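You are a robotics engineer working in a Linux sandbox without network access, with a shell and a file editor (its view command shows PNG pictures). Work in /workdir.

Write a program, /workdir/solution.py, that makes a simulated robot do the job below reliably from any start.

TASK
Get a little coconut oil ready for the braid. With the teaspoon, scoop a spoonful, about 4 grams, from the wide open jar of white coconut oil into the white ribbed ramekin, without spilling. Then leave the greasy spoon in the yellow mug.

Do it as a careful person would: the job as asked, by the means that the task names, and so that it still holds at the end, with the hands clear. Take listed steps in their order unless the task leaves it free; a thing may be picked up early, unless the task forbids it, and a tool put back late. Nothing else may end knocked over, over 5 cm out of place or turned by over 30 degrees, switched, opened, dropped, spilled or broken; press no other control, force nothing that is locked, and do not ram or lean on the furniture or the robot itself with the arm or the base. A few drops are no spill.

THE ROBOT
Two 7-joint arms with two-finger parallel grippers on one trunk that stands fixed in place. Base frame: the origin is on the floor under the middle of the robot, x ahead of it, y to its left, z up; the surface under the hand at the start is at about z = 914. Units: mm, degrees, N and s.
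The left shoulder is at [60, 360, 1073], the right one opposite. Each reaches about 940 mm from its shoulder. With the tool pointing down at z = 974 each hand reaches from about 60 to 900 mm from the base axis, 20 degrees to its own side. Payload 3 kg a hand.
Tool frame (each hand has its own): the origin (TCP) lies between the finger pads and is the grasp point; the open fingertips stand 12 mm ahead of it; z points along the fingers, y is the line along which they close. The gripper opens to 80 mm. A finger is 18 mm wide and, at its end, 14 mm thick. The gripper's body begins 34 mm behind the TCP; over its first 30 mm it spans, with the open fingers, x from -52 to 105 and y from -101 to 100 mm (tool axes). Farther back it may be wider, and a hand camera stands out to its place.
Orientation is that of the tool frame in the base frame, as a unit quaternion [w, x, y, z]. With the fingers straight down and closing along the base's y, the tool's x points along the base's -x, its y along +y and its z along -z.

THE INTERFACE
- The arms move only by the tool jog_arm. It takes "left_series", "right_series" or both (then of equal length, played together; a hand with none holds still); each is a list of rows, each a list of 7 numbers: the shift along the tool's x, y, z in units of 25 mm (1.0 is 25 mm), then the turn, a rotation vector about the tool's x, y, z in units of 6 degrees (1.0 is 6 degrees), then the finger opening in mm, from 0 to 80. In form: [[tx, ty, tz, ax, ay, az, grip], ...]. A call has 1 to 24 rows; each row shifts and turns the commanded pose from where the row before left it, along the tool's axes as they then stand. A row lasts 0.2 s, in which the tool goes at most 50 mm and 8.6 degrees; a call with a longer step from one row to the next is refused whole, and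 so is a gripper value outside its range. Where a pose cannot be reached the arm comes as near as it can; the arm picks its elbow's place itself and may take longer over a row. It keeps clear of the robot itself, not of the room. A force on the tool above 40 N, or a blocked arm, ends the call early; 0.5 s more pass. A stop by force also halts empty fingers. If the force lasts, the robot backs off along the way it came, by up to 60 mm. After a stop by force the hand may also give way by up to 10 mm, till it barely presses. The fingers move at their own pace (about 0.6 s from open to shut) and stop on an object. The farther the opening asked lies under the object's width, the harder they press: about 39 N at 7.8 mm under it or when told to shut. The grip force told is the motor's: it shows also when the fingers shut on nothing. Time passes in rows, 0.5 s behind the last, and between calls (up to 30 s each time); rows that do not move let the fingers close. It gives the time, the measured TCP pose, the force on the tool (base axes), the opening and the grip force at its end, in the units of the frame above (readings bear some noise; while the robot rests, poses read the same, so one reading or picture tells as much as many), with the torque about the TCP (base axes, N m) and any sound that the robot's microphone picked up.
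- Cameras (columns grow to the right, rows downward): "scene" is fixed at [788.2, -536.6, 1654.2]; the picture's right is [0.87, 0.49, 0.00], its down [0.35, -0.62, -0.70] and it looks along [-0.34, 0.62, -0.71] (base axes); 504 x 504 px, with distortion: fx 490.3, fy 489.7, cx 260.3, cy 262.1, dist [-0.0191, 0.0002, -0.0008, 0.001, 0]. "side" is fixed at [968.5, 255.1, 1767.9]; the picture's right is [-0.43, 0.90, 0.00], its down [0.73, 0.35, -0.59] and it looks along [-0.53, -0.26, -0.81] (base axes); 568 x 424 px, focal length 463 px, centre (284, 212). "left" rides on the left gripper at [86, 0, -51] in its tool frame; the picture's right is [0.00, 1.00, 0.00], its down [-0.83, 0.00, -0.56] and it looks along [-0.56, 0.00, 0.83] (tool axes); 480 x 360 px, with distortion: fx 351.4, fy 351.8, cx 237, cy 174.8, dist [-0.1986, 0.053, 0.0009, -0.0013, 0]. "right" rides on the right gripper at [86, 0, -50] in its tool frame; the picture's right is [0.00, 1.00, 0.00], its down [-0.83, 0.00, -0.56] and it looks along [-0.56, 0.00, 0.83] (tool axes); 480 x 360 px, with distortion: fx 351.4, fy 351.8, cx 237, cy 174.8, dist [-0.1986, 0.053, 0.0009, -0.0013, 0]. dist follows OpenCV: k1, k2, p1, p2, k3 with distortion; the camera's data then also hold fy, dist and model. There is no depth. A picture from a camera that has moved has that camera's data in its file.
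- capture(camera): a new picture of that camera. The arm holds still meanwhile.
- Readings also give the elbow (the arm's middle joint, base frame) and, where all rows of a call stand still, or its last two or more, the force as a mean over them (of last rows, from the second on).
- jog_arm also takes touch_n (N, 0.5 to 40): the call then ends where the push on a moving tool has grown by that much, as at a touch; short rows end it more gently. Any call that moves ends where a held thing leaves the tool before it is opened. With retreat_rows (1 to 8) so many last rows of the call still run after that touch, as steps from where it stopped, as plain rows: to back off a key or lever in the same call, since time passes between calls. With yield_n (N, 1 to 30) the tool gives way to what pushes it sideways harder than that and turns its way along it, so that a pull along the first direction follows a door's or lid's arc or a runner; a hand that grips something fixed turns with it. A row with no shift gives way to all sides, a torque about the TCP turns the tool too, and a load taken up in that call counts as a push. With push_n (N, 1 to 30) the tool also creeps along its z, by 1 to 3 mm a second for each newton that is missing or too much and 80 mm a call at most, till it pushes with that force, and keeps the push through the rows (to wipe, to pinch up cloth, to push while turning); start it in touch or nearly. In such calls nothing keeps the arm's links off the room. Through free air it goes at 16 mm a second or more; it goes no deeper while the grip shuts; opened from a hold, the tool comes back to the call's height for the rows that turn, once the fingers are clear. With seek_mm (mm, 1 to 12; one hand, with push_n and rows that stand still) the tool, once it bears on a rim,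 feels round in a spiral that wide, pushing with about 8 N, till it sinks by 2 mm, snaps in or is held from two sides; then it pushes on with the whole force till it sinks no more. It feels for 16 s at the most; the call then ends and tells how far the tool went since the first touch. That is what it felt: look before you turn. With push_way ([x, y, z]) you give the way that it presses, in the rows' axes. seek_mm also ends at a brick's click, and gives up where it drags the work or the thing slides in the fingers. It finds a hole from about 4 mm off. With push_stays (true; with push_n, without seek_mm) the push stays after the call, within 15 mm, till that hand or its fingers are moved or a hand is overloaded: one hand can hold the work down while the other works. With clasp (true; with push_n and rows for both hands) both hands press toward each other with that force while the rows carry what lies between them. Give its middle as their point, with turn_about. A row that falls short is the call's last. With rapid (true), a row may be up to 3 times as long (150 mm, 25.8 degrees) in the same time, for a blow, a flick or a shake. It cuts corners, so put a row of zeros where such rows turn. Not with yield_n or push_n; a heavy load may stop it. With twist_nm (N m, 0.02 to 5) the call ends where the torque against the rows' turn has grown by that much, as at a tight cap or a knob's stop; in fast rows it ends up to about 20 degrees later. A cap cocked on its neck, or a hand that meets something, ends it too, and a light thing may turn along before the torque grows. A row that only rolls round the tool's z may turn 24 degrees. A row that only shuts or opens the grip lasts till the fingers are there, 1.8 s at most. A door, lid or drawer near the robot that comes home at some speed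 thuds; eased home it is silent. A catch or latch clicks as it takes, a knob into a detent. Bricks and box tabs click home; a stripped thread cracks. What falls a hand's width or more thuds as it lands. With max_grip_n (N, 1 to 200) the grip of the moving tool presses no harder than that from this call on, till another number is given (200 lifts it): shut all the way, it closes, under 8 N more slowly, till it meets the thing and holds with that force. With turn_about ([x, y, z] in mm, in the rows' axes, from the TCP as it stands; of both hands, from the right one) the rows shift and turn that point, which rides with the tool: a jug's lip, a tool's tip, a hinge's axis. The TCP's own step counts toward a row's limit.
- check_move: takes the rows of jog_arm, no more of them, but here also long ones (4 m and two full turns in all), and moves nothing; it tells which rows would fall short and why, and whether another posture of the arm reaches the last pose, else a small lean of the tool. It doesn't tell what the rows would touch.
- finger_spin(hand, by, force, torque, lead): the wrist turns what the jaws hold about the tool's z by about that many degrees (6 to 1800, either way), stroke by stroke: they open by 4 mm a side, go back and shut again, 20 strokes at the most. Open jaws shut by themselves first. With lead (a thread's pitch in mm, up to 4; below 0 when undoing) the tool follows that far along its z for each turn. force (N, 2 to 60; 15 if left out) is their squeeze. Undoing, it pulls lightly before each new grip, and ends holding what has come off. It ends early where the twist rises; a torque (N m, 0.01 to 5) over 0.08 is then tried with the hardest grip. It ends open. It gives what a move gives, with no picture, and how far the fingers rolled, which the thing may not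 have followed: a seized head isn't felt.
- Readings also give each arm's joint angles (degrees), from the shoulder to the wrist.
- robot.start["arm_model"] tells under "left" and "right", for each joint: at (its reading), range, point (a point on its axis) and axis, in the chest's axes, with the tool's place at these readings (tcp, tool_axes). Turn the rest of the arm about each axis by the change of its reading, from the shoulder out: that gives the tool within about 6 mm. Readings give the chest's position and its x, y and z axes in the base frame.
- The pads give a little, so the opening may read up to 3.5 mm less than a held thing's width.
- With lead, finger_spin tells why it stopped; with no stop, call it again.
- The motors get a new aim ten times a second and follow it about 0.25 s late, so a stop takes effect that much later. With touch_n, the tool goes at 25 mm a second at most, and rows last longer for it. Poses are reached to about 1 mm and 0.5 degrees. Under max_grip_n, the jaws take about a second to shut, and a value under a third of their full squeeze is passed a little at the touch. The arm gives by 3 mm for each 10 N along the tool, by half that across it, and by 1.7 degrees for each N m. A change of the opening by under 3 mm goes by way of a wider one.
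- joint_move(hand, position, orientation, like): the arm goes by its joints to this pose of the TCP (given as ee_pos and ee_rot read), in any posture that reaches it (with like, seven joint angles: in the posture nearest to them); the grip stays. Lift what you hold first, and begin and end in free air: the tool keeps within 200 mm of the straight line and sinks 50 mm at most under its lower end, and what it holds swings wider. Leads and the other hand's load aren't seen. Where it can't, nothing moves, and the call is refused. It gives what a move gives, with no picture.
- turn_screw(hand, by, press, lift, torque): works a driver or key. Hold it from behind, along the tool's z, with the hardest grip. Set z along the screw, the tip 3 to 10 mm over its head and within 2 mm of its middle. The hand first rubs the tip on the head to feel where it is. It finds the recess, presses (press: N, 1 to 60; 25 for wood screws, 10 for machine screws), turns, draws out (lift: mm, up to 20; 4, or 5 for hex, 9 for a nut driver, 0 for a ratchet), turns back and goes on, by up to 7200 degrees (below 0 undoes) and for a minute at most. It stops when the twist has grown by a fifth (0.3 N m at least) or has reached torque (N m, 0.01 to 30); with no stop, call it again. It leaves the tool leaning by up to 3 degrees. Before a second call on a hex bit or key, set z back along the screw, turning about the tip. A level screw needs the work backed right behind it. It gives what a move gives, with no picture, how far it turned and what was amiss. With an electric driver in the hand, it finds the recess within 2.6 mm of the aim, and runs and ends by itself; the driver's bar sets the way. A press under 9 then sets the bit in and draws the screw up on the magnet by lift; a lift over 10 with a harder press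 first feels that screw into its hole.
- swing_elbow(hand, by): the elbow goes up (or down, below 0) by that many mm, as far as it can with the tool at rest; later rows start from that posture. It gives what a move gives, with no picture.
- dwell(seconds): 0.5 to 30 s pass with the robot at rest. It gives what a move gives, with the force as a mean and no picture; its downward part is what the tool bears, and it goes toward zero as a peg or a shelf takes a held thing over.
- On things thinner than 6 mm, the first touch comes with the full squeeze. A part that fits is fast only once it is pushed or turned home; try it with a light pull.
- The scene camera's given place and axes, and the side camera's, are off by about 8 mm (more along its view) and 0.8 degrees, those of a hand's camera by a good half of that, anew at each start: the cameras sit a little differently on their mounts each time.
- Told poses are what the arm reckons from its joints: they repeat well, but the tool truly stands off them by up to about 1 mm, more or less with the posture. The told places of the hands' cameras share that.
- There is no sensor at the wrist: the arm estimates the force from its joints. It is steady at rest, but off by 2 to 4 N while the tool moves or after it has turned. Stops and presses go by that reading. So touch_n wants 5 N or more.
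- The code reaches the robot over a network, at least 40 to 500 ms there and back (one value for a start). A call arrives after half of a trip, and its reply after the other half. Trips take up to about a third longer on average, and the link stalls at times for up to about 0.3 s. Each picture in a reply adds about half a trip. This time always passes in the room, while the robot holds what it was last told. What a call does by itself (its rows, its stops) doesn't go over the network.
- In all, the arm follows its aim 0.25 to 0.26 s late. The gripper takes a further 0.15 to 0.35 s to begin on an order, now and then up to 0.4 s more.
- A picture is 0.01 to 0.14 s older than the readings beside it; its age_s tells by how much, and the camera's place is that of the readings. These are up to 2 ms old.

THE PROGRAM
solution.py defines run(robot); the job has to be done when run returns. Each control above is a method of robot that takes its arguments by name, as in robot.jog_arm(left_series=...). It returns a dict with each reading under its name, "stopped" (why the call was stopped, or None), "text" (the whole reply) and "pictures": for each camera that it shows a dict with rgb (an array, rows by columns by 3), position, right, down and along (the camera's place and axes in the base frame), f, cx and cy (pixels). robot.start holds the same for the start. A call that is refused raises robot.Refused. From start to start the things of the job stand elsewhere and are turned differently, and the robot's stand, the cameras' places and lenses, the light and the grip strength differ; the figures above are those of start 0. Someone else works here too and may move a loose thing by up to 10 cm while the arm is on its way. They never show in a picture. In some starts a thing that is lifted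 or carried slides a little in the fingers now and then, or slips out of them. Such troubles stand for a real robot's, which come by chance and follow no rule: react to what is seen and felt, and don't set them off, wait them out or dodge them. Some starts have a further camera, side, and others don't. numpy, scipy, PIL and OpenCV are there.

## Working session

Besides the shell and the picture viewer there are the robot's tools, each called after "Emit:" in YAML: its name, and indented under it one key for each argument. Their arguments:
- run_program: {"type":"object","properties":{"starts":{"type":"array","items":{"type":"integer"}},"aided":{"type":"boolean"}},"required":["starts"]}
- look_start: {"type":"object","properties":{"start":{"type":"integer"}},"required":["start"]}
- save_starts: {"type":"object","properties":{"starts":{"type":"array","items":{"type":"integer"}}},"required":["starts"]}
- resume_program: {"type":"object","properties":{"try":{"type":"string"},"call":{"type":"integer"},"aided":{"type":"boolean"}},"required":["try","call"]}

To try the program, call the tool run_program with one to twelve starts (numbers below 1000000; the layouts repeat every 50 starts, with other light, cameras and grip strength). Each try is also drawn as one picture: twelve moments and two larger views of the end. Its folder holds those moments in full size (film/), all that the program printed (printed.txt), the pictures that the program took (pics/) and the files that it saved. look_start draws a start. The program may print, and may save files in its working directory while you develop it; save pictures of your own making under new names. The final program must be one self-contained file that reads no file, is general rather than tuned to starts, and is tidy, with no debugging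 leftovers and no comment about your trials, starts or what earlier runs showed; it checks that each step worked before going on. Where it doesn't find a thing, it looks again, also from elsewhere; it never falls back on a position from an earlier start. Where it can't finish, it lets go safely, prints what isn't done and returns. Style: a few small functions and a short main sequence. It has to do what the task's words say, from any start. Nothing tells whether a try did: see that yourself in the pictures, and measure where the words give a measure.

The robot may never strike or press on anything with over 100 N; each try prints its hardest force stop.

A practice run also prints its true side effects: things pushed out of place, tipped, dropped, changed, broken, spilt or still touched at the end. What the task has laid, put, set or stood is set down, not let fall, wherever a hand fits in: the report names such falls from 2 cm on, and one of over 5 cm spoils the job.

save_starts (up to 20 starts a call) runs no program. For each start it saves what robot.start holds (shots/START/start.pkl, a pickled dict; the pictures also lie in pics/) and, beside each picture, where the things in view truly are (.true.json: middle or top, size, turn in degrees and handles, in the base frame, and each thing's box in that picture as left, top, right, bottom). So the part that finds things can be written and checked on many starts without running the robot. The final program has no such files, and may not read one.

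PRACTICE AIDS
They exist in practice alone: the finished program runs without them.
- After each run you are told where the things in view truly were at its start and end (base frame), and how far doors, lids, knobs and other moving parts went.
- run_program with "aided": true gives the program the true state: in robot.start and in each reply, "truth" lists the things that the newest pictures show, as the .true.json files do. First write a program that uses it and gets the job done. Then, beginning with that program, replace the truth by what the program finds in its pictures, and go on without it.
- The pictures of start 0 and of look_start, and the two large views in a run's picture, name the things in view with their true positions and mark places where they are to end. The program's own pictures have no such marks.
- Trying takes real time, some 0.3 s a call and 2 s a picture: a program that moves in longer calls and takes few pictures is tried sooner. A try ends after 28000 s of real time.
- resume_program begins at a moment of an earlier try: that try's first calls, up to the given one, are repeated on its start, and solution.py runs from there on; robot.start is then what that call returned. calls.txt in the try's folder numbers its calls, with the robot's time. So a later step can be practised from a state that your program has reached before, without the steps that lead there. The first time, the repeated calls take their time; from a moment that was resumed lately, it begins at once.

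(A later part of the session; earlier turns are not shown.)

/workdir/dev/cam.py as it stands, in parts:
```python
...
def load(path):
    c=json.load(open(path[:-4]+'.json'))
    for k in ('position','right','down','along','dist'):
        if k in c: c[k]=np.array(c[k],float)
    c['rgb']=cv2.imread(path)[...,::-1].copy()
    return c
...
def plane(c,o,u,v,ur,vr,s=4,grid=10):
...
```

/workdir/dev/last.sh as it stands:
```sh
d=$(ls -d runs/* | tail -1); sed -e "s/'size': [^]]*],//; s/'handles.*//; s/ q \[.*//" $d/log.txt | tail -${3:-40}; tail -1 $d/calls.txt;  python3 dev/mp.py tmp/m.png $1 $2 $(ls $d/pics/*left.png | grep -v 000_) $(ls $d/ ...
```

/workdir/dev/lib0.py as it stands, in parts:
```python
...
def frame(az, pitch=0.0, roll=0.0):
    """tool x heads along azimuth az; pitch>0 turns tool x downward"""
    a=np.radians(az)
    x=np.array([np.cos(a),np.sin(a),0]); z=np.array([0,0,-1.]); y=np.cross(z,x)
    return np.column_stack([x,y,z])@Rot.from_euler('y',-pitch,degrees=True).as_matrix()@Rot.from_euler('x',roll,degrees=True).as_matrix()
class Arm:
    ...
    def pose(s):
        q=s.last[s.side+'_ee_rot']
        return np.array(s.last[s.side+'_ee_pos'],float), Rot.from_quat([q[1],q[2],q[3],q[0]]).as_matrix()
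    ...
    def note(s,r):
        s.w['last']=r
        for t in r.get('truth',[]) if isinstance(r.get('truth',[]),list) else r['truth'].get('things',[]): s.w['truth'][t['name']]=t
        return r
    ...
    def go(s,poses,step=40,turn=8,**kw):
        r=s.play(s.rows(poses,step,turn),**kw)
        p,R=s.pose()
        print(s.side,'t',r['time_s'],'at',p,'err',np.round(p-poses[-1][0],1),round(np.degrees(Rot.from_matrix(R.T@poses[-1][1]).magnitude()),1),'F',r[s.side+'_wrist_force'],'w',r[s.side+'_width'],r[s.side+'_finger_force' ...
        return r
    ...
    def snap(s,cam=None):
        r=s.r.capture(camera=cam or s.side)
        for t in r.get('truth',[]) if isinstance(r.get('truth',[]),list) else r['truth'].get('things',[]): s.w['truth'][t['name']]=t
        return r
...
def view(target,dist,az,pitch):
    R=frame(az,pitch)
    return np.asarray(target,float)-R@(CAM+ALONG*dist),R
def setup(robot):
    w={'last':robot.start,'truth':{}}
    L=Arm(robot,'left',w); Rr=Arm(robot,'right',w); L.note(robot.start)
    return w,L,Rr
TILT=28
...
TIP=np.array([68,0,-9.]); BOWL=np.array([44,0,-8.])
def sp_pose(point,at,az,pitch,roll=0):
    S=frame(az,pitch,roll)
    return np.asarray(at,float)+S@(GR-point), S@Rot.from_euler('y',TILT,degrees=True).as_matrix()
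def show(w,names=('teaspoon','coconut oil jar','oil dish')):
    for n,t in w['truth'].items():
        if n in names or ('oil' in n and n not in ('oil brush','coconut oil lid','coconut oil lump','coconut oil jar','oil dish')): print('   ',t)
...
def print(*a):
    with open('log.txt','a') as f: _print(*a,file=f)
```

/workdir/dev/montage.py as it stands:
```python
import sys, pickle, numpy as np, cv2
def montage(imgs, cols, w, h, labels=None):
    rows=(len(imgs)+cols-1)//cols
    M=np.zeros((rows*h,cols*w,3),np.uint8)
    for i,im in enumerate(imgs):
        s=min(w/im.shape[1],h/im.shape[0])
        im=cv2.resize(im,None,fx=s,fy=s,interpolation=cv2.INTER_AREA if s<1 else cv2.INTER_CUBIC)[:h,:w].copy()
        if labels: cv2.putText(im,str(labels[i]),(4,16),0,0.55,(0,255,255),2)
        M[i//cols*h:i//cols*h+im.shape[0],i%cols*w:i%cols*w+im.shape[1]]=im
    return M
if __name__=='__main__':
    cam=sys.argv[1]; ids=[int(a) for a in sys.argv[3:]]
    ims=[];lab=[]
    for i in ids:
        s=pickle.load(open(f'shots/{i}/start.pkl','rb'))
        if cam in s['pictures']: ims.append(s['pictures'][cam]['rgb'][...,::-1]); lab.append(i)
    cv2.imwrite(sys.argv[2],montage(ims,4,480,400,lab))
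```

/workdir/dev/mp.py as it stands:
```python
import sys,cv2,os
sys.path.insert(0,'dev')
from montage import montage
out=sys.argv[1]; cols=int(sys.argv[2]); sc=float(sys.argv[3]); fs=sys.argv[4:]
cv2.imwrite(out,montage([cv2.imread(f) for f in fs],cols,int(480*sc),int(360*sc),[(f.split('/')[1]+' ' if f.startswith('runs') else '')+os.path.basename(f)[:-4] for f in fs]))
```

Emit:
resume_program:
  try: "010_start52"
  call: 17
  aided: true

```text
start 52: the program ran to its end; ended at 71 s after 29 calls; force stops 0; side effects: spoon is still touched; picture: runs/011_start52/film.png
truly, at the start (base frame, mm): teaspoon middle [467.0, 276.0, 921.0], turned 50.0 degrees; coconut oil jar middle [645.0, 59.0, 954.0], turned 109.0 degrees; oil dish middle [628.0, -73.0, 937.0], turned 137.0 degrees; mug middle [654.0, -219.0, 961.0], turned -63.0 degrees; potato key middle [524.0, -348.0, 1092.0], slid to -0.0 (shut 0.0, open 2.0); pizza key middle [503.0, -348.0, 1092.0], slid to -0.0 (shut 0.0, open 2.0); popcorn key middle [545.0, -348.0, 1092.0], slid to -0.0 (shut 0.0, open 2.0); plate key middle [524.0, -348.0, 1078.0], slid to -0.0 (shut 0.0, open 2.0); veg key middle [503.0, -348.0, 1078.0], slid to -0.0 (shut 0.0, open 2.0); drink key middle [545.0, -348.0, 1078.0], slid to -0.0 (shut 0.0, open 2.0); soften key middle [524.0, -348.0, 1064.0], slid to -0.0 (shut 0.0, open 2.0); melt key middle [502.0, -348.0, 1064.0], slid to -0.0 (shut 0.0, open 2.0); reheat key middle [545.0, -348.0, 1064.0], slid to -0.0 (shut 0.0, open 2.0); thirty second key middle [524.0, -348.0, 1050.0], slid to -0.0 (shut 0.0, open 2.0); one minute key middle [502.0, -348.0, 1050.0], slid to -0.0 (shut 0.0, open 2.0); ten second key middle [545.0, -348.0, 1050.0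], slid to -0.0 (shut 0.0, open 2.0)
truly, at the end (base frame, mm): teaspoon middle [651.0, -50.0, 1022.0], turned -135.0 degrees; coconut oil jar middle [645.0, 59.0, 954.0], turned 109.0 degrees; oil dish middle [628.0, -73.0, 937.0], turned 137.0 degrees; mug middle [654.0, -219.0, 961.0], turned -63.0 degrees; pizza key middle [503.0, -348.0, 1092.0], slid to -0.0 (shut 0.0, open 2.0); potato key middle [524.0, -348.0, 1092.0], slid to -0.0 (shut 0.0, open 2.0); popcorn key middle [545.0, -348.0, 1092.0], slid to -0.0 (shut 0.0, open 2.0); veg key middle [503.0, -348.0, 1078.0], slid to -0.0 (shut 0.0, open 2.0); plate key middle [524.0, -348.0, 1078.0], slid to -0.0 (shut 0.0, open 2.0); drink key middle [545.0, -348.0, 1078.0], slid to -0.0 (shut 0.0, open 2.0); melt key middle [502.0, -348.0, 1064.0], slid to -0.0 (shut 0.0, open 2.0); soften key middle [524.0, -348.0, 1064.0], slid to -0.0 (shut 0.0, open 2.0); reheat key middle [545.0, -348.0, 1064.0], slid to -0.0 (shut 0.0, open 2.0); one minute key middle [502.0, -348.0, 1050.0], slid to -0.0 (shut 0.0, open 2.0); thirty second key middle [524.0, -348.0, 1050.0], slid to -0.0 (shut 0.0, open 2.0); ten second key middle [545.0, -348.0, 1050.0], slid to -0.0 (shut 0.0, open 2.0)
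truly, parts that move: potato key slides from 0 (shut) to 2 (open) mm: -0 at the start, -0 to -0 on the way, -0 at the end; pizza key slides from 0 (shut) to 2 (open) mm: -0 at the start, -0 to -0 on the way, -0 at the end; popcorn key slides from 0 (shut) to 2 (open) mm: -0 at the start, -0 to -0 on the way, -0 at the end; plate key slides from 0 (shut) to 2 (open) mm: -0 at the start, -0 to -0 on the way, -0 at the end; veg key slides from 0 (shut) to 2 (open) mm: -0 at the start, -0 to -0 on the way, -0 at the end; drink key slides from 0 (shut) to 2 (open) mm: -0 at the start, -0 to -0 on the way, -0 at the end; soften key slides from 0 (shut) to 2 (open) mm: -0 at the start, -0 to -0 on the way, -0 at the end; melt key slides from 0 (shut) to 2 (open) mm: -0 at the start, -0 to -0 on the way, -0 at the end
```

```bash
cd /workdir; sh dev/last.sh 5 0.8
```

```text
right t 27.2 at [ 675.5 -114.8 1172.7] err [-0.2  0.3  1.4] 0.4 F [-1.0, 0.0, 1.2] w 80.0 0.1
left t 29.3 at [ 690.3  104.8 1046.1] err [-0.   0.5  0.1] 0.2 F [-7.2, 0.2, -0.6] w 6.4 38.3
left t 33.3 at [ 680.6   93.5 1011. ] err [ 0.4 -0.7 -0.3] 0.3 F [-6.9, 0.7, -1.8] w 6.2 38.3
left t 37.7 at [ 690.4  105.1 1035.7] err [-0.3  0.4 -0.6] 0.4 F [-8.6, 1.1, -2.7] w 6.2 38.1
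    {'name': 'teaspoon', 'centre': [677.0, 91.0, 1030.0],  'yaw': -135.0, 'tilt': 5, 'foot_top_z': [1017.0, 1042.0], 
    {'name': 'coconut oil jar', 'centre': [645.0, 59.0, 954.0],  'yaw': 109.0, 'tilt': 0, 'foot_top_z': [914.0, 994.0]}
right t 39.3 at [ 689.9  -19.9 1094.4] err [-0.6 -0.  -0.1] 0.1 F [-0.5, -1.8, 0.9] w 80.0 0.0
right t 42.4 at [ 512.  -172.4 1138.9] err [ 1.1 -1.2 -0.6] 0.5 F [-1.2, 0.1, 1.1] w 80.0 0.1
left t 44.8 at [ 674.5  -27.5 1038. ] err [ 0.8 -0.2  0.7] 0.4 F [-7.6, 1.4, -1.6] w 6.0 37.6
left t 46.9 at [ 665.2  -35.3 1023.4] err [ 0.2  0.7 -0.3] 0.2 F [-7.9, 2.0, -2.4] w 6.0 38.0
left t 52.7 at [ 652.5  -48.9 1038.7] err [ 2.5  2.1 -3.4] 3.9 F [-6.9, 2.1, -1.4] w 6.0 37.8
left t 56.2 at [ 652.5  -48.9 1038.7] err [13.7 13.3 -9.5] 18.9 F [-7.1, 1.7, -1.9] w 6.0 38.3
46 70.7 s dwell
```

View /workdir/tmp/m.png

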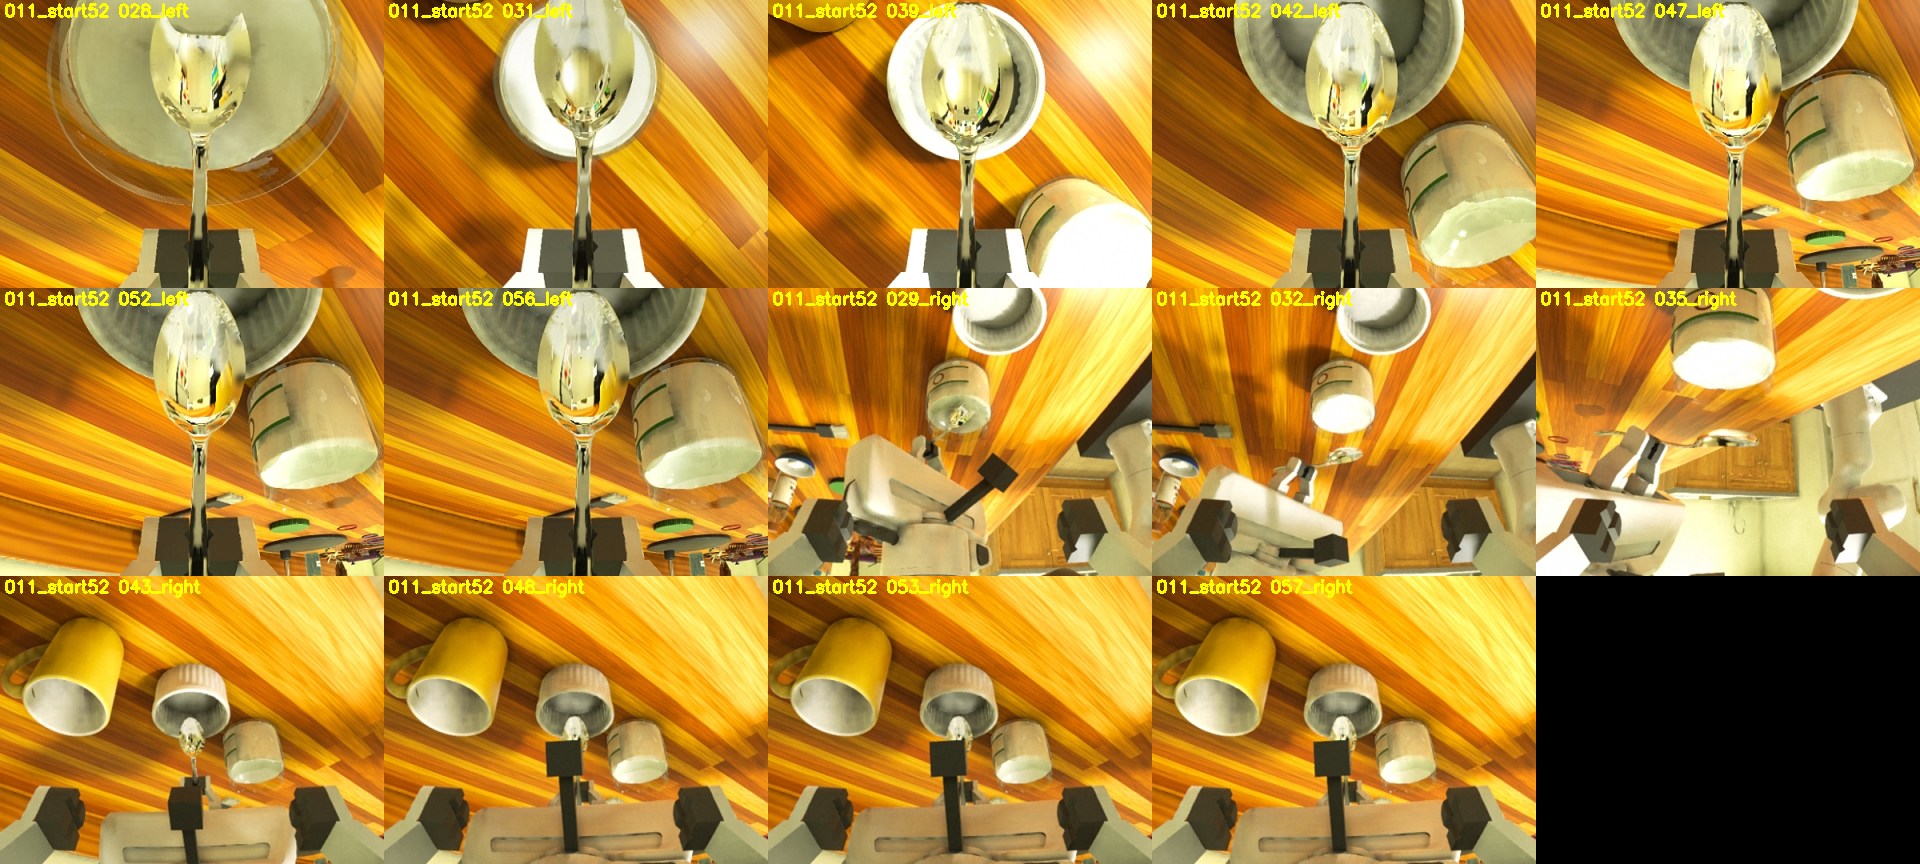

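```bash
cd /workdir; cat > dev/crop.py <<'E'
import sys,cv2,os,numpy as np
sys.path.insert(0,'dev')
from montage import montage
out=sys.argv[1]; cols=int(sys.argv[2]); sc=float(sys.argv[3]); box=None; ims=[];lab=[]
for a in sys.argv[4:]:
    if ',' in a: box=[int(v) for v in a.split(',')]; continue
    ims.append(cv2.imread(a)[box[1]:box[1]+box[3],box[0]:box[0]+box[2]]); lab.append(a.split('/')[1].replace('start','')+' '+os.path.basename(a)[:-4])
cv2.imwrite(out,montage(ims,cols,int(ims[0].shape[1]*sc),int(ims[0].shape[0]*sc),lab))
E
p=runs/011_start52/pics; python3 dev/crop.py tmp/m.png 5 2 160,0,180,190 $p/028_left.png $p/031_left.png $p/039_left.png $p/056_left.png 150,20,180,190 $p/035_right.png
```

```text
(no output)
```

View /workdir/tmp/m.png

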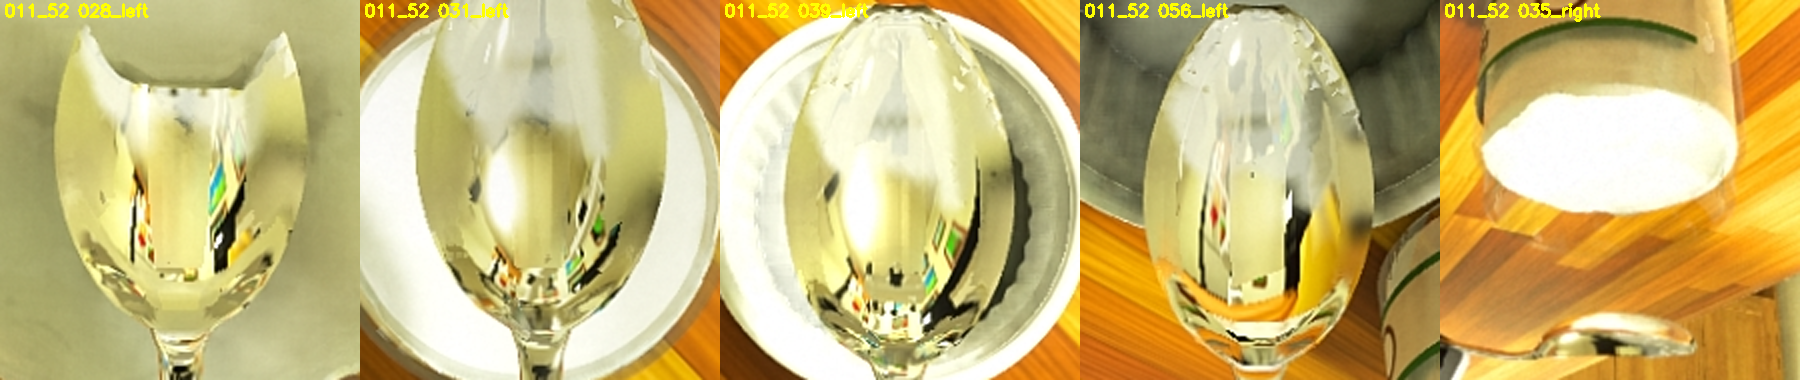

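```bash
cd /workdir; cat > tmp/a.py <<'E'
import sys; sys.path.insert(0,'dev')
from cam import *
ims=[]
for f,c0 in (('runs/002_start0/pics/019_right.png',[437,-127]),('runs/010_start52/pics/020_right.png',[645,59]),('runs/011_start52/pics/029_right.png',[645,59]),('runs/011_start52/pics/035_right.png',[645,59]),('runs/011_start52/pics/056_left.png',[645,59])):
    c=load(f); o=np.array([*c0,960.]); w=o-c['position']; w/=np.linalg.norm(w); u=np.cross(w,[0,0,1]); u/=np.linalg.norm(u); v=np.cross(u,w)
    im=plane(c,o,u,v,(-50,50),(-65,60),3.6,0)
    for z,r,col in((914,42,(255,0,0)),(960,39,(0,0,255)),(971,39,(0,200,0)),(994,36,(255,0,255))):
        for a in np.arange(0,6.28,0.1):
            P=np.array([c0[0]+r*np.cos(a),c0[1]+r*np.sin(a),z]); d=P-c['position']; Q=c['position']+d*((o-c['position'])@w)/(d@w)-o
            cv2.circle(im,(int((Q@u+50)*3.6),int((60-Q@v)*3.6)),1,col,-1)
    ims.append(im)
cv2.imwrite('tmp/a.png',np.hstack(ims))
E
python3 tmp/a.py
```

```text
(no output)
```

View /workdir/tmp/a.png

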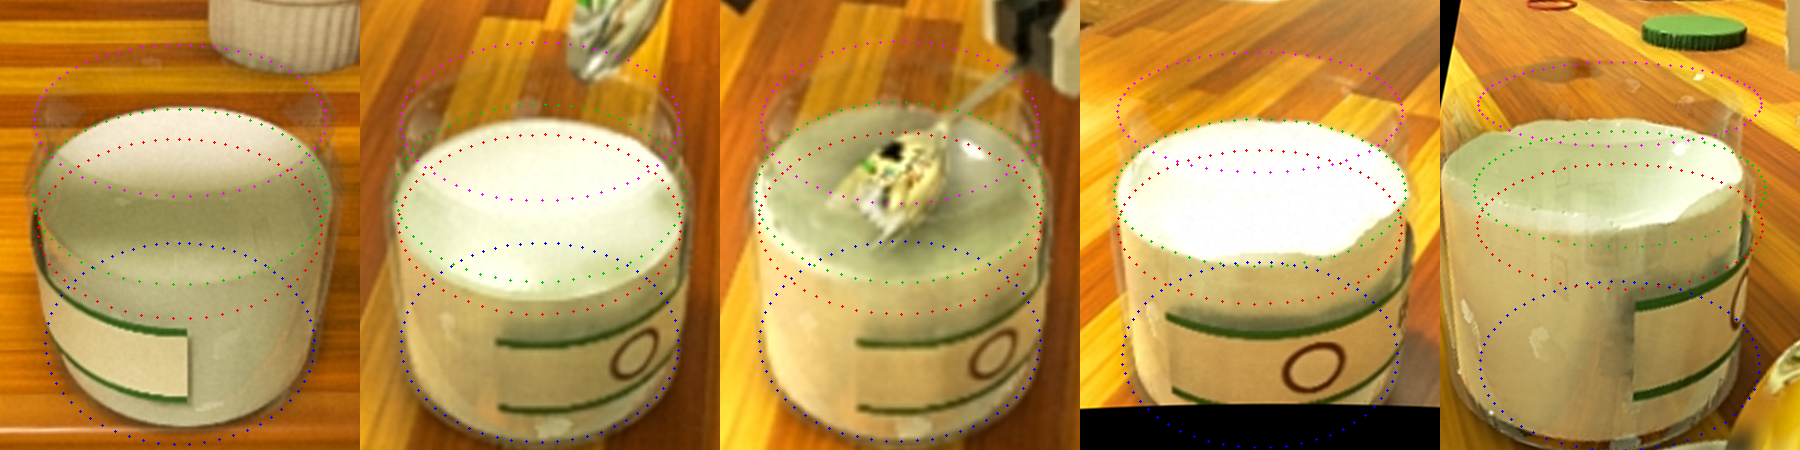

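```bash
cd /workdir; cat > dev/e6.py <<'E'
def run(robot):
    w,L,R=setup(robot)
    T=w['truth']
    jar=np.array([645,59,0.]); A=225; dish=np.array([628,-73,0.])
    h=np.array([np.cos(np.radians(A)),np.sin(np.radians(A)),0]); s=np.cross([0,0,-1],h)
    R.go([view(jar+[0,0,990],340,-80,20)])
    def P(l): return [sp_pose(TIP,jar+v[0]*h+[0,0,v[1]]+(v[3]*s if len(v)>3 else 0),A,v[2]-4,v[4] if len(v)>3 else 0) for v in l]
    for i,seg in enumerate(SEGS):
        L.go(P(seg),step=STEP if i else 8,turn=3); L.snap(); show(w,('teaspoon','coconut oil jar'))
    R.go([view(jar+[0,0,1020],200,-60,30)]); R.snap()
    L.note(robot.dwell(seconds=0.5))
E
(cat dev/lib0.py dev/e6.py; echo "STEP=3; SEGS=[[(-14,985,55),(-10,972,55)],[(2,955,55)],[(15,937,55)],[(24,942,48)],[(28,952,40)],[(28,965,30)],[(27,985,15)],[(24,1010,0),(24,1030,0)]]") > solution.py
```

```text
(no output)
```

Emit:
resume_program:
  try: "010_start52"
  call: 17
  aided: true

```text
start 52: the program ran to its end; ended at 45 s after 20 calls; force stops 0; side effects: spoon is still touched; picture: runs/012_start52/film.png
truly, at the start (base frame, mm): teaspoon middle [467.0, 276.0, 921.0], turned 50.0 degrees; coconut oil jar middle [645.0, 59.0, 954.0], turned 109.0 degrees; oil dish middle [628.0, -73.0, 937.0], turned 137.0 degrees; mug middle [654.0, -219.0, 961.0], turned -63.0 degrees; potato key middle [524.0, -348.0, 1092.0], slid to -0.0 (shut 0.0, open 2.0); pizza key middle [503.0, -348.0, 1092.0], slid to -0.0 (shut 0.0, open 2.0); popcorn key middle [545.0, -348.0, 1092.0], slid to -0.0 (shut 0.0, open 2.0); plate key middle [524.0, -348.0, 1078.0], slid to -0.0 (shut 0.0, open 2.0); veg key middle [503.0, -348.0, 1078.0], slid to -0.0 (shut 0.0, open 2.0); drink key middle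 [545.0, -348.0, 1078.0], slid to -0.0 (shut 0.0, open 2.0); soften key middle [524.0, -348.0, 1064.0], slid to -0.0 (shut 0.0, open 2.0); melt key middle [502.0, -348.0, 1064.0], slid to -0.0 (shut 0.0, open 2.0); reheat key middle [545.0, -348.0, 1064.0], slid to -0.0 (shut 0.0, open 2.0); thirty second key middle [524.0, -348.0, 1050.0], slid to -0.0 (shut 0.0, open 2.0); one minute key middle [502.0, -348.0, 1050.0], slid to -0.0 (shut 0.0, open 2.0); ten second key middle [545.0, -348.0, 1050.0], slid to -0.0 (shut 0.0, open 2.0)
truly, at the end (base frame, mm): teaspoon middle [679.0, 93.0, 1023.0], turned -135.0 degrees; coconut oil jar middle [645.0, 59.0, 954.0], turned 109.0 degrees; oil dish middle [628.0, -73.0, 937.0], turned 137.0 degrees; mug middle [654.0, -219.0, 961.0], turned -63.0 degrees; oil brush middle [920.0, 215.0, 918.0], turned -177.0 degrees; microwave door middle [750.0, -361.0, 1055.0], turned to -0.0 degrees (shut 0.0, open 100.0); reheat key middle [545.0, -348.0, 1064.0], slid to -0.0 (shut 0.0, open 2.0); ten second key middle [545.0, -348.0, 1050.0], slid to -0.0 (shut 0.0, open 2.0); one key middle [545.0, -348.0, 1030.0], slid to -0.0 (shut 0.0, open 2.0); four key middle [544.0, -348.0, 1016.0], slid to -0.0 (shut 0.0, open 2.0); thirty second key middle [524.0, -348.0, 1050.0], slid to -0.0 (shut 0.0, open 2.0); seven key middle [544.0, -348.0, 1000.0], slid to -0.0 (shut 0.0, open 2.0); two key middle [523.0, -348.0, 1030.0], slid to -0.0 (shut 0.0, open 2.0); five key middle [523.0, -348.0, 1016.0], slid to -0.0 (shut 0.0, open 2.0); stop key middle [544.0, -348.0, 985.0], slid to -0.0 (shut 0.0, open 2.0); one minute key middle [502.0, -348.0, 1050.0], slid to -0.0 (shut 0.0, open 2.0)
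truly, parts that move: potato key slides from 0 (shut) to 2 (open) mm: -0 at the start, -0 to -0 on the way, -0 at the end; pizza key slides from 0 (shut) to 2 (open) mm: -0 at the start, -0 to -0 on the way, -0 at the end; popcorn key slides from 0 (shut) to 2 (open) mm: -0 at the start, -0 to -0 on the way, -0 at the end; plate key slides from 0 (shut) to 2 (open) mm: -0 at the start, -0 to -0 on the way, -0 at the end; veg key slides from 0 (shut) to 2 (open) mm: -0 at the start, -0 to -0 on the way, -0 at the end; drink key slides from 0 (shut) to 2 (open) mm: -0 at the start, -0 to -0 on the way, -0 at the end; soften key slides from 0 (shut) to 2 (open) mm: -0 at the start, -0 to -0 on the way, -0 at the end; melt key slides from 0 (shut) to 2 (open) mm: -0 at the start, -0 to -0 on the way, -0 at the end
```

```bash
cd /workdir; sh dev/last.sh 5 0.8 | cut -c1-120
```

```text
right t 27.2 at [ 675.5 -114.8 1172.7] err [-0.2  0.3  1.4] 0.4 F [-1.0, 0.0, 1.2] w 80.0 0.1
left t 28.9 at [ 687.4  101.9 1045. ] err [-0.6 -0.1  0.1] 0.4 F [-7.8, 0.1, 0.1] w 6.4 38.3
    {'name': 'teaspoon', 'centre': [683.0, 97.0, 1026.0],  'yaw': -136.0, 'tilt': 49, 'foot_top_z': [968.0, 1083.0], 
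    {'name': 'coconut oil jar', 'centre': [645.0, 59.0, 954.0],  'yaw': 109.0, 'tilt': 0, 'foot_top_z': [914.0, 994.0]}
left t 31.4 at [ 679.9   92.7 1027.9] err [ 0.3 -0.9  0. ] 0.2 F [-6.6, 2.0, -0.8] w 6.2 37.8
    {'name': 'teaspoon', 'centre': [675.0, 88.0, 1008.0],  'yaw': -135.0, 'tilt': 49, 'foot_top_z': [951.0, 1066.0], 
    {'name': 'coconut oil jar', 'centre': [645.0, 59.0, 954.0],  'yaw': 109.0, 'tilt': 0, 'foot_top_z': [914.0, 994.0]}
left t 33.6 at [ 670.6   85.2 1008.9] err [ 0.2  0.8 -1. ] 0.2 F [-7.9, 1.3, -1.3] w 6.2 37.9
    {'name': 'teaspoon', 'centre': [666.0, 80.0, 990.0],  'yaw': -135.0, 'tilt': 49, 'foot_top_z': [932.0, 1047.0], 
    {'name': 'coconut oil jar', 'centre': [645.0, 59.0, 954.0],  'yaw': 109.0, 'tilt': 0, 'foot_top_z': [914.0, 994.0]}
left t 34.9 at [ 669.9   84.2 1009. ] err [-0.1  0.2  0.9] 0.2 F [-6.8, 1.6, -2.1] w 6.2 37.7
    {'name': 'teaspoon', 'centre': [663.0, 77.0, 990.0],  'yaw': -135.0, 'tilt': 42, 'foot_top_z': [938.0, 1042.0], 
    {'name': 'coconut oil jar', 'centre': [645.0, 59.0, 954.0],  'yaw': 109.0, 'tilt': 0, 'foot_top_z': [914.0, 994.0]}
left t 36.1 at [ 673.2   87.3 1008.3] err [-0.1  0.  -0.9] 0.2 F [-7.4, 0.3, -2.1] w 6.2 37.7
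    {'name': 'teaspoon', 'centre': [667.0, 81.0, 993.0],  'yaw': -135.0, 'tilt': 35, 'foot_top_z': [947.0, 1039.0], 
    {'name': 'coconut oil jar', 'centre': [645.0, 59.0, 954.0],  'yaw': 109.0, 'tilt': 0, 'foot_top_z': [914.0, 994.0]}
left t 37.7 at [ 679.9   93.2 1010.2] err [ 0.3 -0.4  0.7] 0.3 F [-8.8, 1.3, -2.7] w 6.2 37.9
    {'name': 'teaspoon', 'centre': [672.0, 85.0, 996.0],  'yaw': -135.0, 'tilt': 25, 'foot_top_z': [960.0, 1032.0], 
    {'name': 'coconut oil jar', 'centre': [645.0, 59.0, 954.0],  'yaw': 109.0, 'tilt': 0, 'foot_top_z': [914.0, 994.0]}
left t 39.4 at [ 687.2  100.4 1009. ] err [ 0.6 -0.2  0.9] 0.2 F [-6.8, 1.4, -2.1] w 6.2 38.4
    {'name': 'teaspoon', 'centre': [677.0, 90.0, 998.0],  'yaw': -135.0, 'tilt': 10, 'foot_top_z': [979.0, 1018.0], 
    {'name': 'coconut oil jar', 'centre': [645.0, 59.0, 954.0],  'yaw': 109.0, 'tilt': 0, 'foot_top_z': [914.0, 994.0]}
left t 42.4 at [ 690.9  105.3 1029.5] err [ 0.   0.4 -0.6] 0.4 F [-8.8, 1.1, -2.1] w 6.2 37.8
    {'name': 'teaspoon', 'centre': [679.0, 93.0, 1023.0],  'yaw': -135.0, 'tilt': 6, 'foot_top_z': [1009.0, 1037.0], 
    {'name': 'coconut oil jar', 'centre': [645.0, 59.0, 954.0],  'yaw': 109.0, 'tilt': 0, 'foot_top_z': [914.0, 994.0]}
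right t 43.9 at [ 684.1   -9.6 1107.3] err [-0.8  0.5  0.8] 0.2 F [-1.9, -1.1, 1.7] w 80.0 0.0
37 45.0 s dwell
```

View /workdir/tmp/m.png

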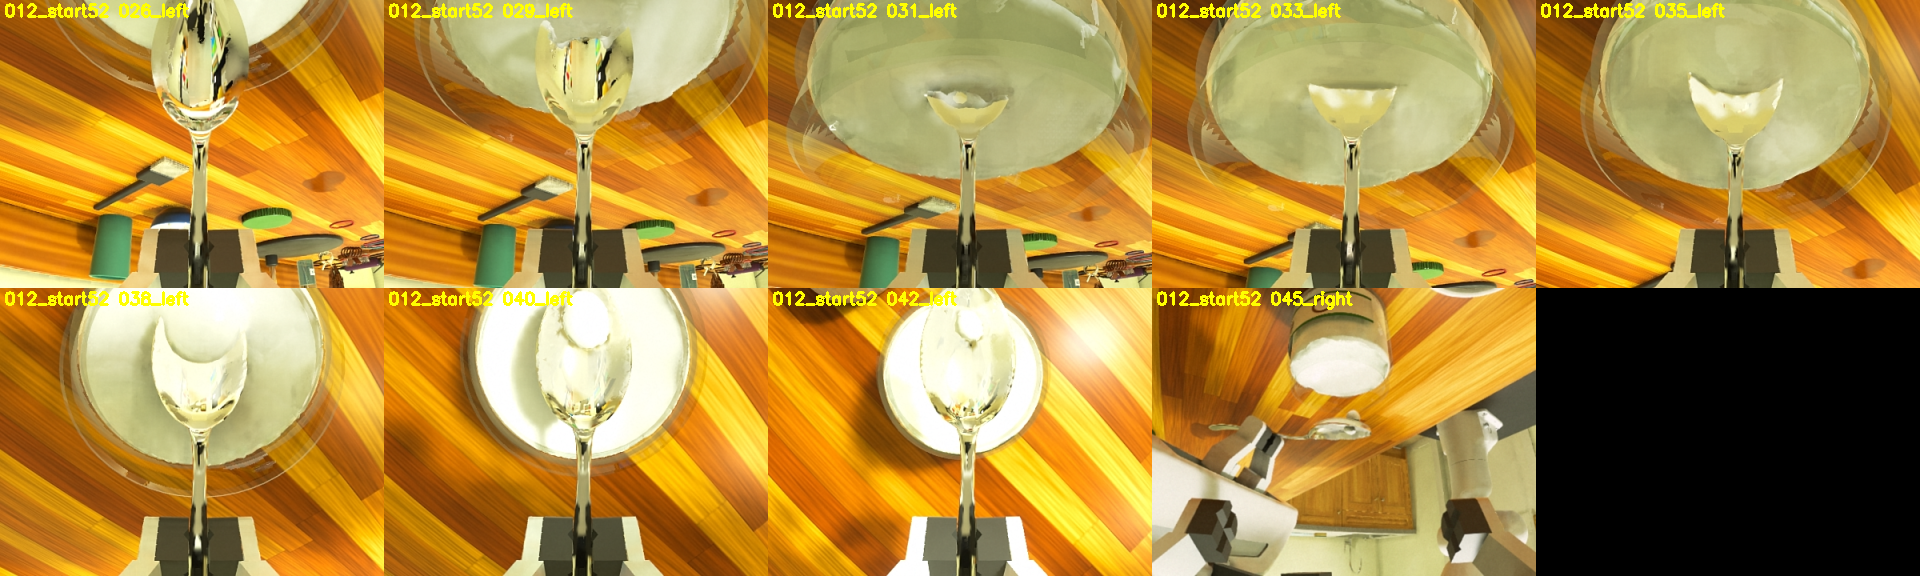

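```bash
cd /workdir; p=runs/012_start52/pics; python3 dev/crop.py tmp/m.png 5 2 160,0,180,190 $p/035_left.png $p/038_left.png $p/040_left.png $p/042_left.png 185,120,90,95 $p/045_right.png; ls runs/012_start52/film
```

```text
00_25s.png
01_25s.png
02_31s.png
03_31s.png
04_31s.png
05_38s.png
06_38s.png
07_44s.png
08_44s.png
09_44s.png
10_45s.png
11_45s.png
```

View /workdir/tmp/m.png

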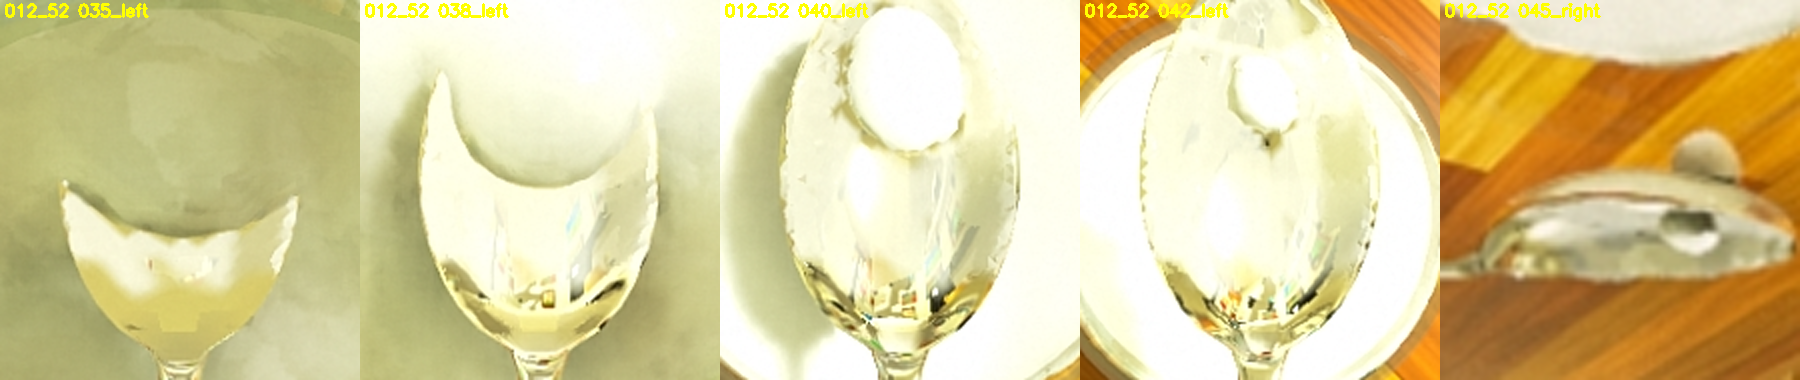

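```bash
cd /workdir; cat > tmp/a.py <<'E'
import cv2,numpy as np,sys
sys.path.insert(0,'dev')
from montage import montage
fs=['008_start2/pics/035_left','008_start2/pics/042_left','009_start2/pics/059_left','012_start52/pics/029_left','012_start52/pics/033_left','012_start52/pics/038_left']
ims=[]
for f in fs:
    im=cv2.imread('runs/'+f+'.png')[0:240,40:440]
    l=cv2.cvtColor(im,cv2.COLOR_BGR2LAB); l[...,0]=cv2.createCLAHE(4,(3,3)).apply(l[...,0]); ims.append(cv2.cvtColor(l,cv2.COLOR_LAB2BGR))
cv2.imwrite('tmp/a.png',montage(ims,3,640,384,fs))
E
python3 tmp/a.py
```

```text
(no output)
```

View /workdir/tmp/a.png

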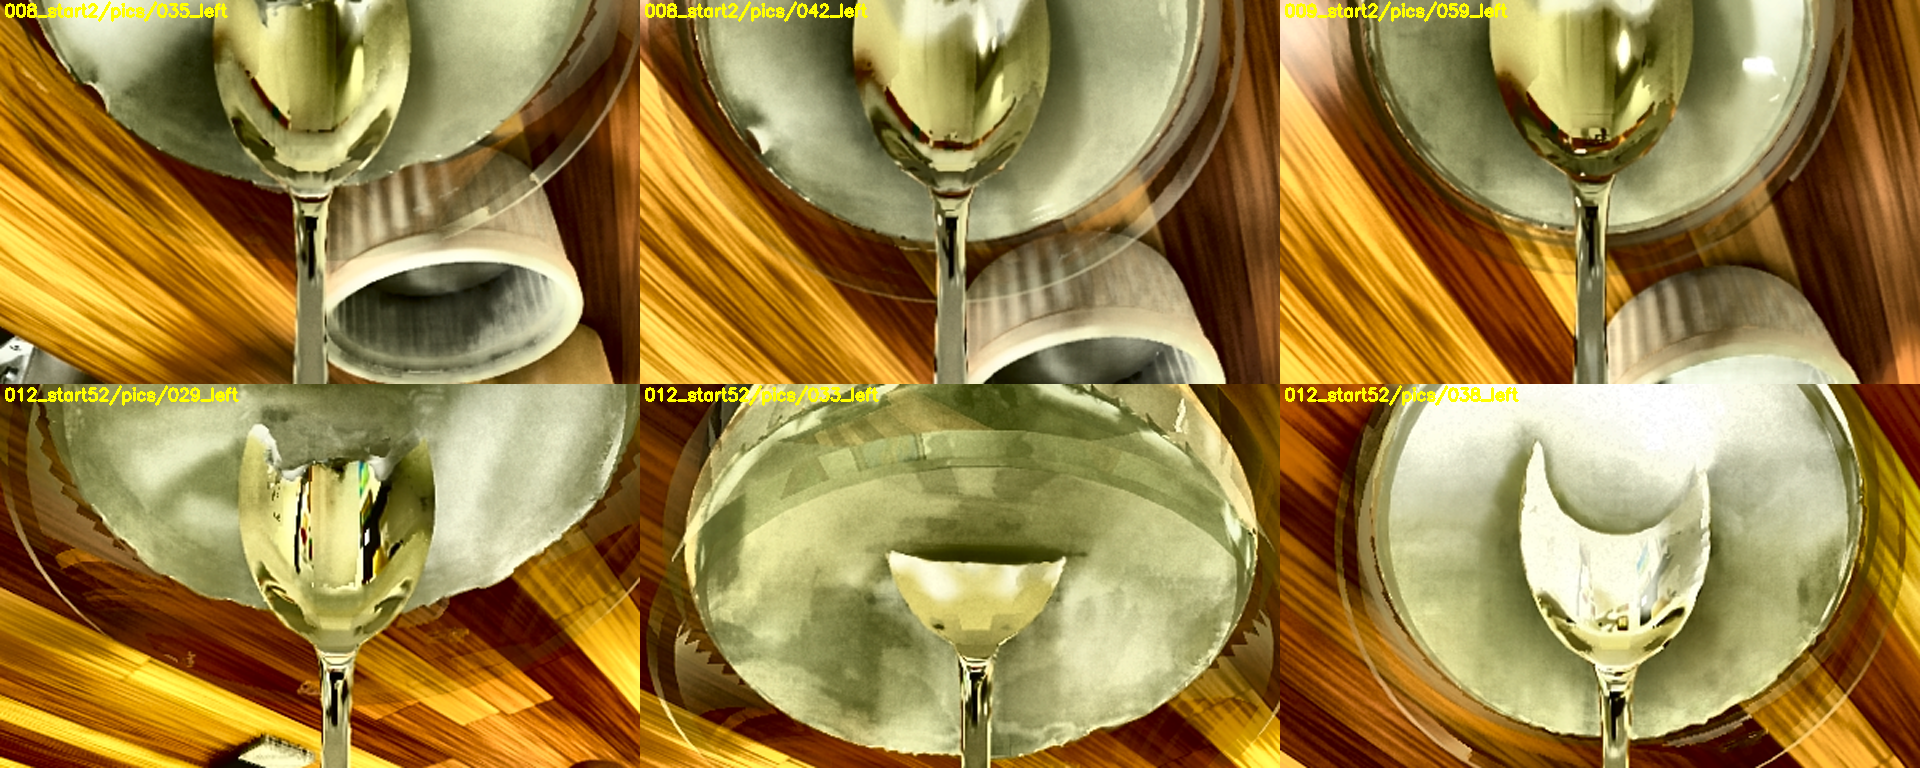

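```bash
cd /workdir; cat >> dev/lib0.py <<'E'
def calib(L,az):
    global GR,TILT
    t=L.w['truth']['teaspoon']; p,Rm=L.pose()
    S=frame(az,t['tilt']); o=np.array(t['centre'])+S@[0,0,7]
    GR=S.T@(p-o); GR[1]=0; TILT=Rot.from_matrix(S.T@Rm).as_rotvec(degrees=True)[1]
    print('calib',GR.round(1),round(TILT,1))
E
cat > dev/e6.py <<'E'
def run(robot):
    w,L,R=setup(robot)
    T=w['truth']
    jar=np.array([645,59,0.]); A=225; dish=np.array([628,-73,0.])
    h=np.array([np.cos(np.radians(A)),np.sin(np.radians(A)),0]); s=np.cross([0,0,-1],h)
    R.go([view(jar+[0,0,1010],280,-60,35)])
    def P(l): return [sp_pose(TIP,jar+v[0]*h+[0,0,v[1]]+(v[3]*s if len(v)>3 else 0),A,v[2],v[4] if len(v)>3 else 0) for v in l]
    for step,turn,seg in SEGS:
        L.go(P([(-10,1005,50)]),step=15); L.snap(); calib(L,A)
        L.go(P(seg[:1]),step=10)
        L.go(P(seg[1:]),step=step,turn=turn); L.snap(); R.snap(); show(w,('teaspoon','coconut oil jar'))
        L.note(robot.dwell(seconds=3)); L.snap()
E
(cat dev/lib0.py dev/e6.py; cat <<'E'
S1=[(-12,975,55),(5,945,55),(20,940,50),(33,945,42),(33,960,30),(32,975,18),(31,990,6),(28,1010,0)]
S2=[(-15,975,70),(-12,940,70),(10,938,60),(33,945,42),(33,960,30),(32,975,18),(31,990,6),(28,1010,0)]
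SEGS=[(4,3,S1),(15,8,S1),(6,5,S2)]
E
) > solution.py
```

```text
(no output)
```

Emit:
resume_program:
  try: "010_start52"
  call: 17
  aided: true

```text
start 52: the program ran to its end; ended at 66 s after 26 calls; force stops 0; side effects: spilled 7 ml or g; spoon is still touched; something was spilt; picture: runs/013_start52/film.png
truly, at the start (base frame, mm): teaspoon middle [467.0, 276.0, 921.0], turned 50.0 degrees; coconut oil jar middle [645.0, 59.0, 954.0], turned 109.0 degrees; oil dish middle [628.0, -73.0, 937.0], turned 137.0 degrees; mug middle [654.0, -219.0, 961.0], turned -63.0 degrees; potato key middle [524.0, -348.0, 1092.0], slid to -0.0 (shut 0.0, open 2.0); pizza key middle [503.0, -348.0, 1092.0], slid to -0.0 (shut 0.0, open 2.0); popcorn key middle [545.0, -348.0, 1092.0], slid to -0.0 (shut 0.0, open 2.0); plate key middle [524.0, -348.0, 1078.0], slid to -0.0 (shut 0.0, open 2.0); veg key middle [503.0, -348.0, 1078.0], slid to -0.0 (shut 0.0, open 2.0); drink key middle [545.0, -348.0, 1078.0], slid to -0.0 (shut 0.0, open 2.0); soften key middle [524.0, -348.0, 1064.0], slid to -0.0 (shut 0.0, open 2.0); melt key middle [502.0, -348.0, 1064.0], slid to -0.0 (shut 0.0, open 2.0); reheat key middle [545.0, -348.0, 1064.0], slid to -0.0 (shut 0.0, open 2.0); thirty second key middle [524.0, -348.0, 1050.0], slid to -0.0 (shut 0.0, open 2.0); one minute key middle [502.0, -348.0, 1050.0], slid to -0.0 (shut 0.0, open 2.0); ten second key middle [545.0, -348.0, 1050.0], slid to -0.0 (shut 0.0, open 2.0)
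truly, at the end (base frame, mm): teaspoon middle [674.0, 87.0, 1007.0], turned -135.0 degrees; coconut oil jar middle [645.0, 59.0, 954.0], turned 109.0 degrees; oil dish middle [628.0, -73.0, 937.0], turned 137.0 degrees; mug middle [654.0, -219.0, 961.0], turned -63.0 degrees; oil brush middle [920.0, 215.0, 918.0], turned -177.0 degrees; microwave door middle [750.0, -361.0, 1055.0], turned to -0.0 degrees (shut 0.0, open 100.0); reheat key middle [545.0, -348.0, 1064.0], slid to -0.0 (shut 0.0, open 2.0); ten second key middle [545.0, -348.0, 1050.0], slid to -0.0 (shut 0.0, open 2.0); one key middle [545.0, -348.0, 1030.0], slid to -0.0 (shut 0.0, open 2.0); four key middle [544.0, -348.0, 1016.0], slid to -0.0 (shut 0.0, open 2.0); thirty second key middle [524.0, -348.0, 1050.0], slid to -0.0 (shut 0.0, open 2.0); seven key middle [544.0, -348.0, 1000.0], slid to -0.0 (shut 0.0, open 2.0); two key middle [523.0, -348.0, 1030.0], slid to -0.0 (shut 0.0, open 2.0); stop key middle [544.0, -348.0, 985.0], slid to -0.0 (shut 0.0, open 2.0); five key middle [523.0, -348.0, 1016.0], slid to -0.0 (shut 0.0, open 2.0); one minute key middle [502.0, -348.0, 1050.0], slid to -0.0 (shut 0.0, open 2.0)
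truly, parts that move: potato key slides from 0 (shut) to 2 (open) mm: -0 at the start, -0 to -0 on the way, -0 at the end; pizza key slides from 0 (shut) to 2 (open) mm: -0 at the start, -0 to -0 on the way, -0 at the end; popcorn key slides from 0 (shut) to 2 (open) mm: -0 at the start, -0 to -0 on the way, -0 at the end; plate key slides from 0 (shut) to 2 (open) mm: -0 at the start, -0 to -0 on the way, -0 at the end; veg key slides from 0 (shut) to 2 (open) mm: -0 at the start, -0 to -0 on the way, -0 at the end; drink key slides from 0 (shut) to 2 (open) mm: -0 at the start, -0 to -0 on the way, -0 at the end; soften key slides from 0 (shut) to 2 (open) mm: -0 at the start, -0 to -0 on the way, -0 at the end; melt key slides from 0 (shut) to 2 (open) mm: -0 at the start, -0 to -0 on the way, -0 at the end
```

```bash
cd /workdir; sh dev/last.sh 5 0.8 | cut -c1-120 | grep -v "left t"; p=$(ls -d runs/* | tail -1)/pics; python3 dev/crop.py tmp/m.png 6 1.6 150,0,190,190 $(ls $p/*left.png | grep -v 000_) 175,90,130,130 $(ls $p/*right.png | grep -v 000_)
```

```text
right t 27.7 at [ 726.3  -81.1 1118.4] err [ 0.4 -0.   0.5] 0.5 F [-1.7, -1.5, 1.2] w 80.0 0.1
calib [-20.4   0.  -14.5] 31.9
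    {'name': 'teaspoon', 'centre': [674.0, 88.0, 1008.0],  'yaw': -135.0, 'tilt': 3, 'foot_top_z': [998.0, 1017.0], 
    {'name': 'coconut oil jar', 'centre': [645.0, 59.0, 954.0],  'yaw': 109.0, 'tilt': 0, 'foot_top_z': [914.0, 994.0]}
calib [-19.8   0.  -14.9] 30.7
    {'name': 'teaspoon', 'centre': [674.0, 88.0, 1008.0],  'yaw': -135.0, 'tilt': 3, 'foot_top_z': [999.0, 1016.0], 
    {'name': 'coconut oil jar', 'centre': [645.0, 59.0, 954.0],  'yaw': 109.0, 'tilt': 0, 'foot_top_z': [914.0, 994.0]}
calib [-19.6   0.  -15.4] 30.4
    {'name': 'teaspoon', 'centre': [674.0, 87.0, 1007.0],  'yaw': -135.0, 'tilt': 2, 'foot_top_z': [998.0, 1016.0], 
    {'name': 'coconut oil jar', 'centre': [645.0, 59.0, 954.0],  'yaw': 109.0, 'tilt': 0, 'foot_top_z': [914.0, 994.0]}
43 65.9 s capture
```

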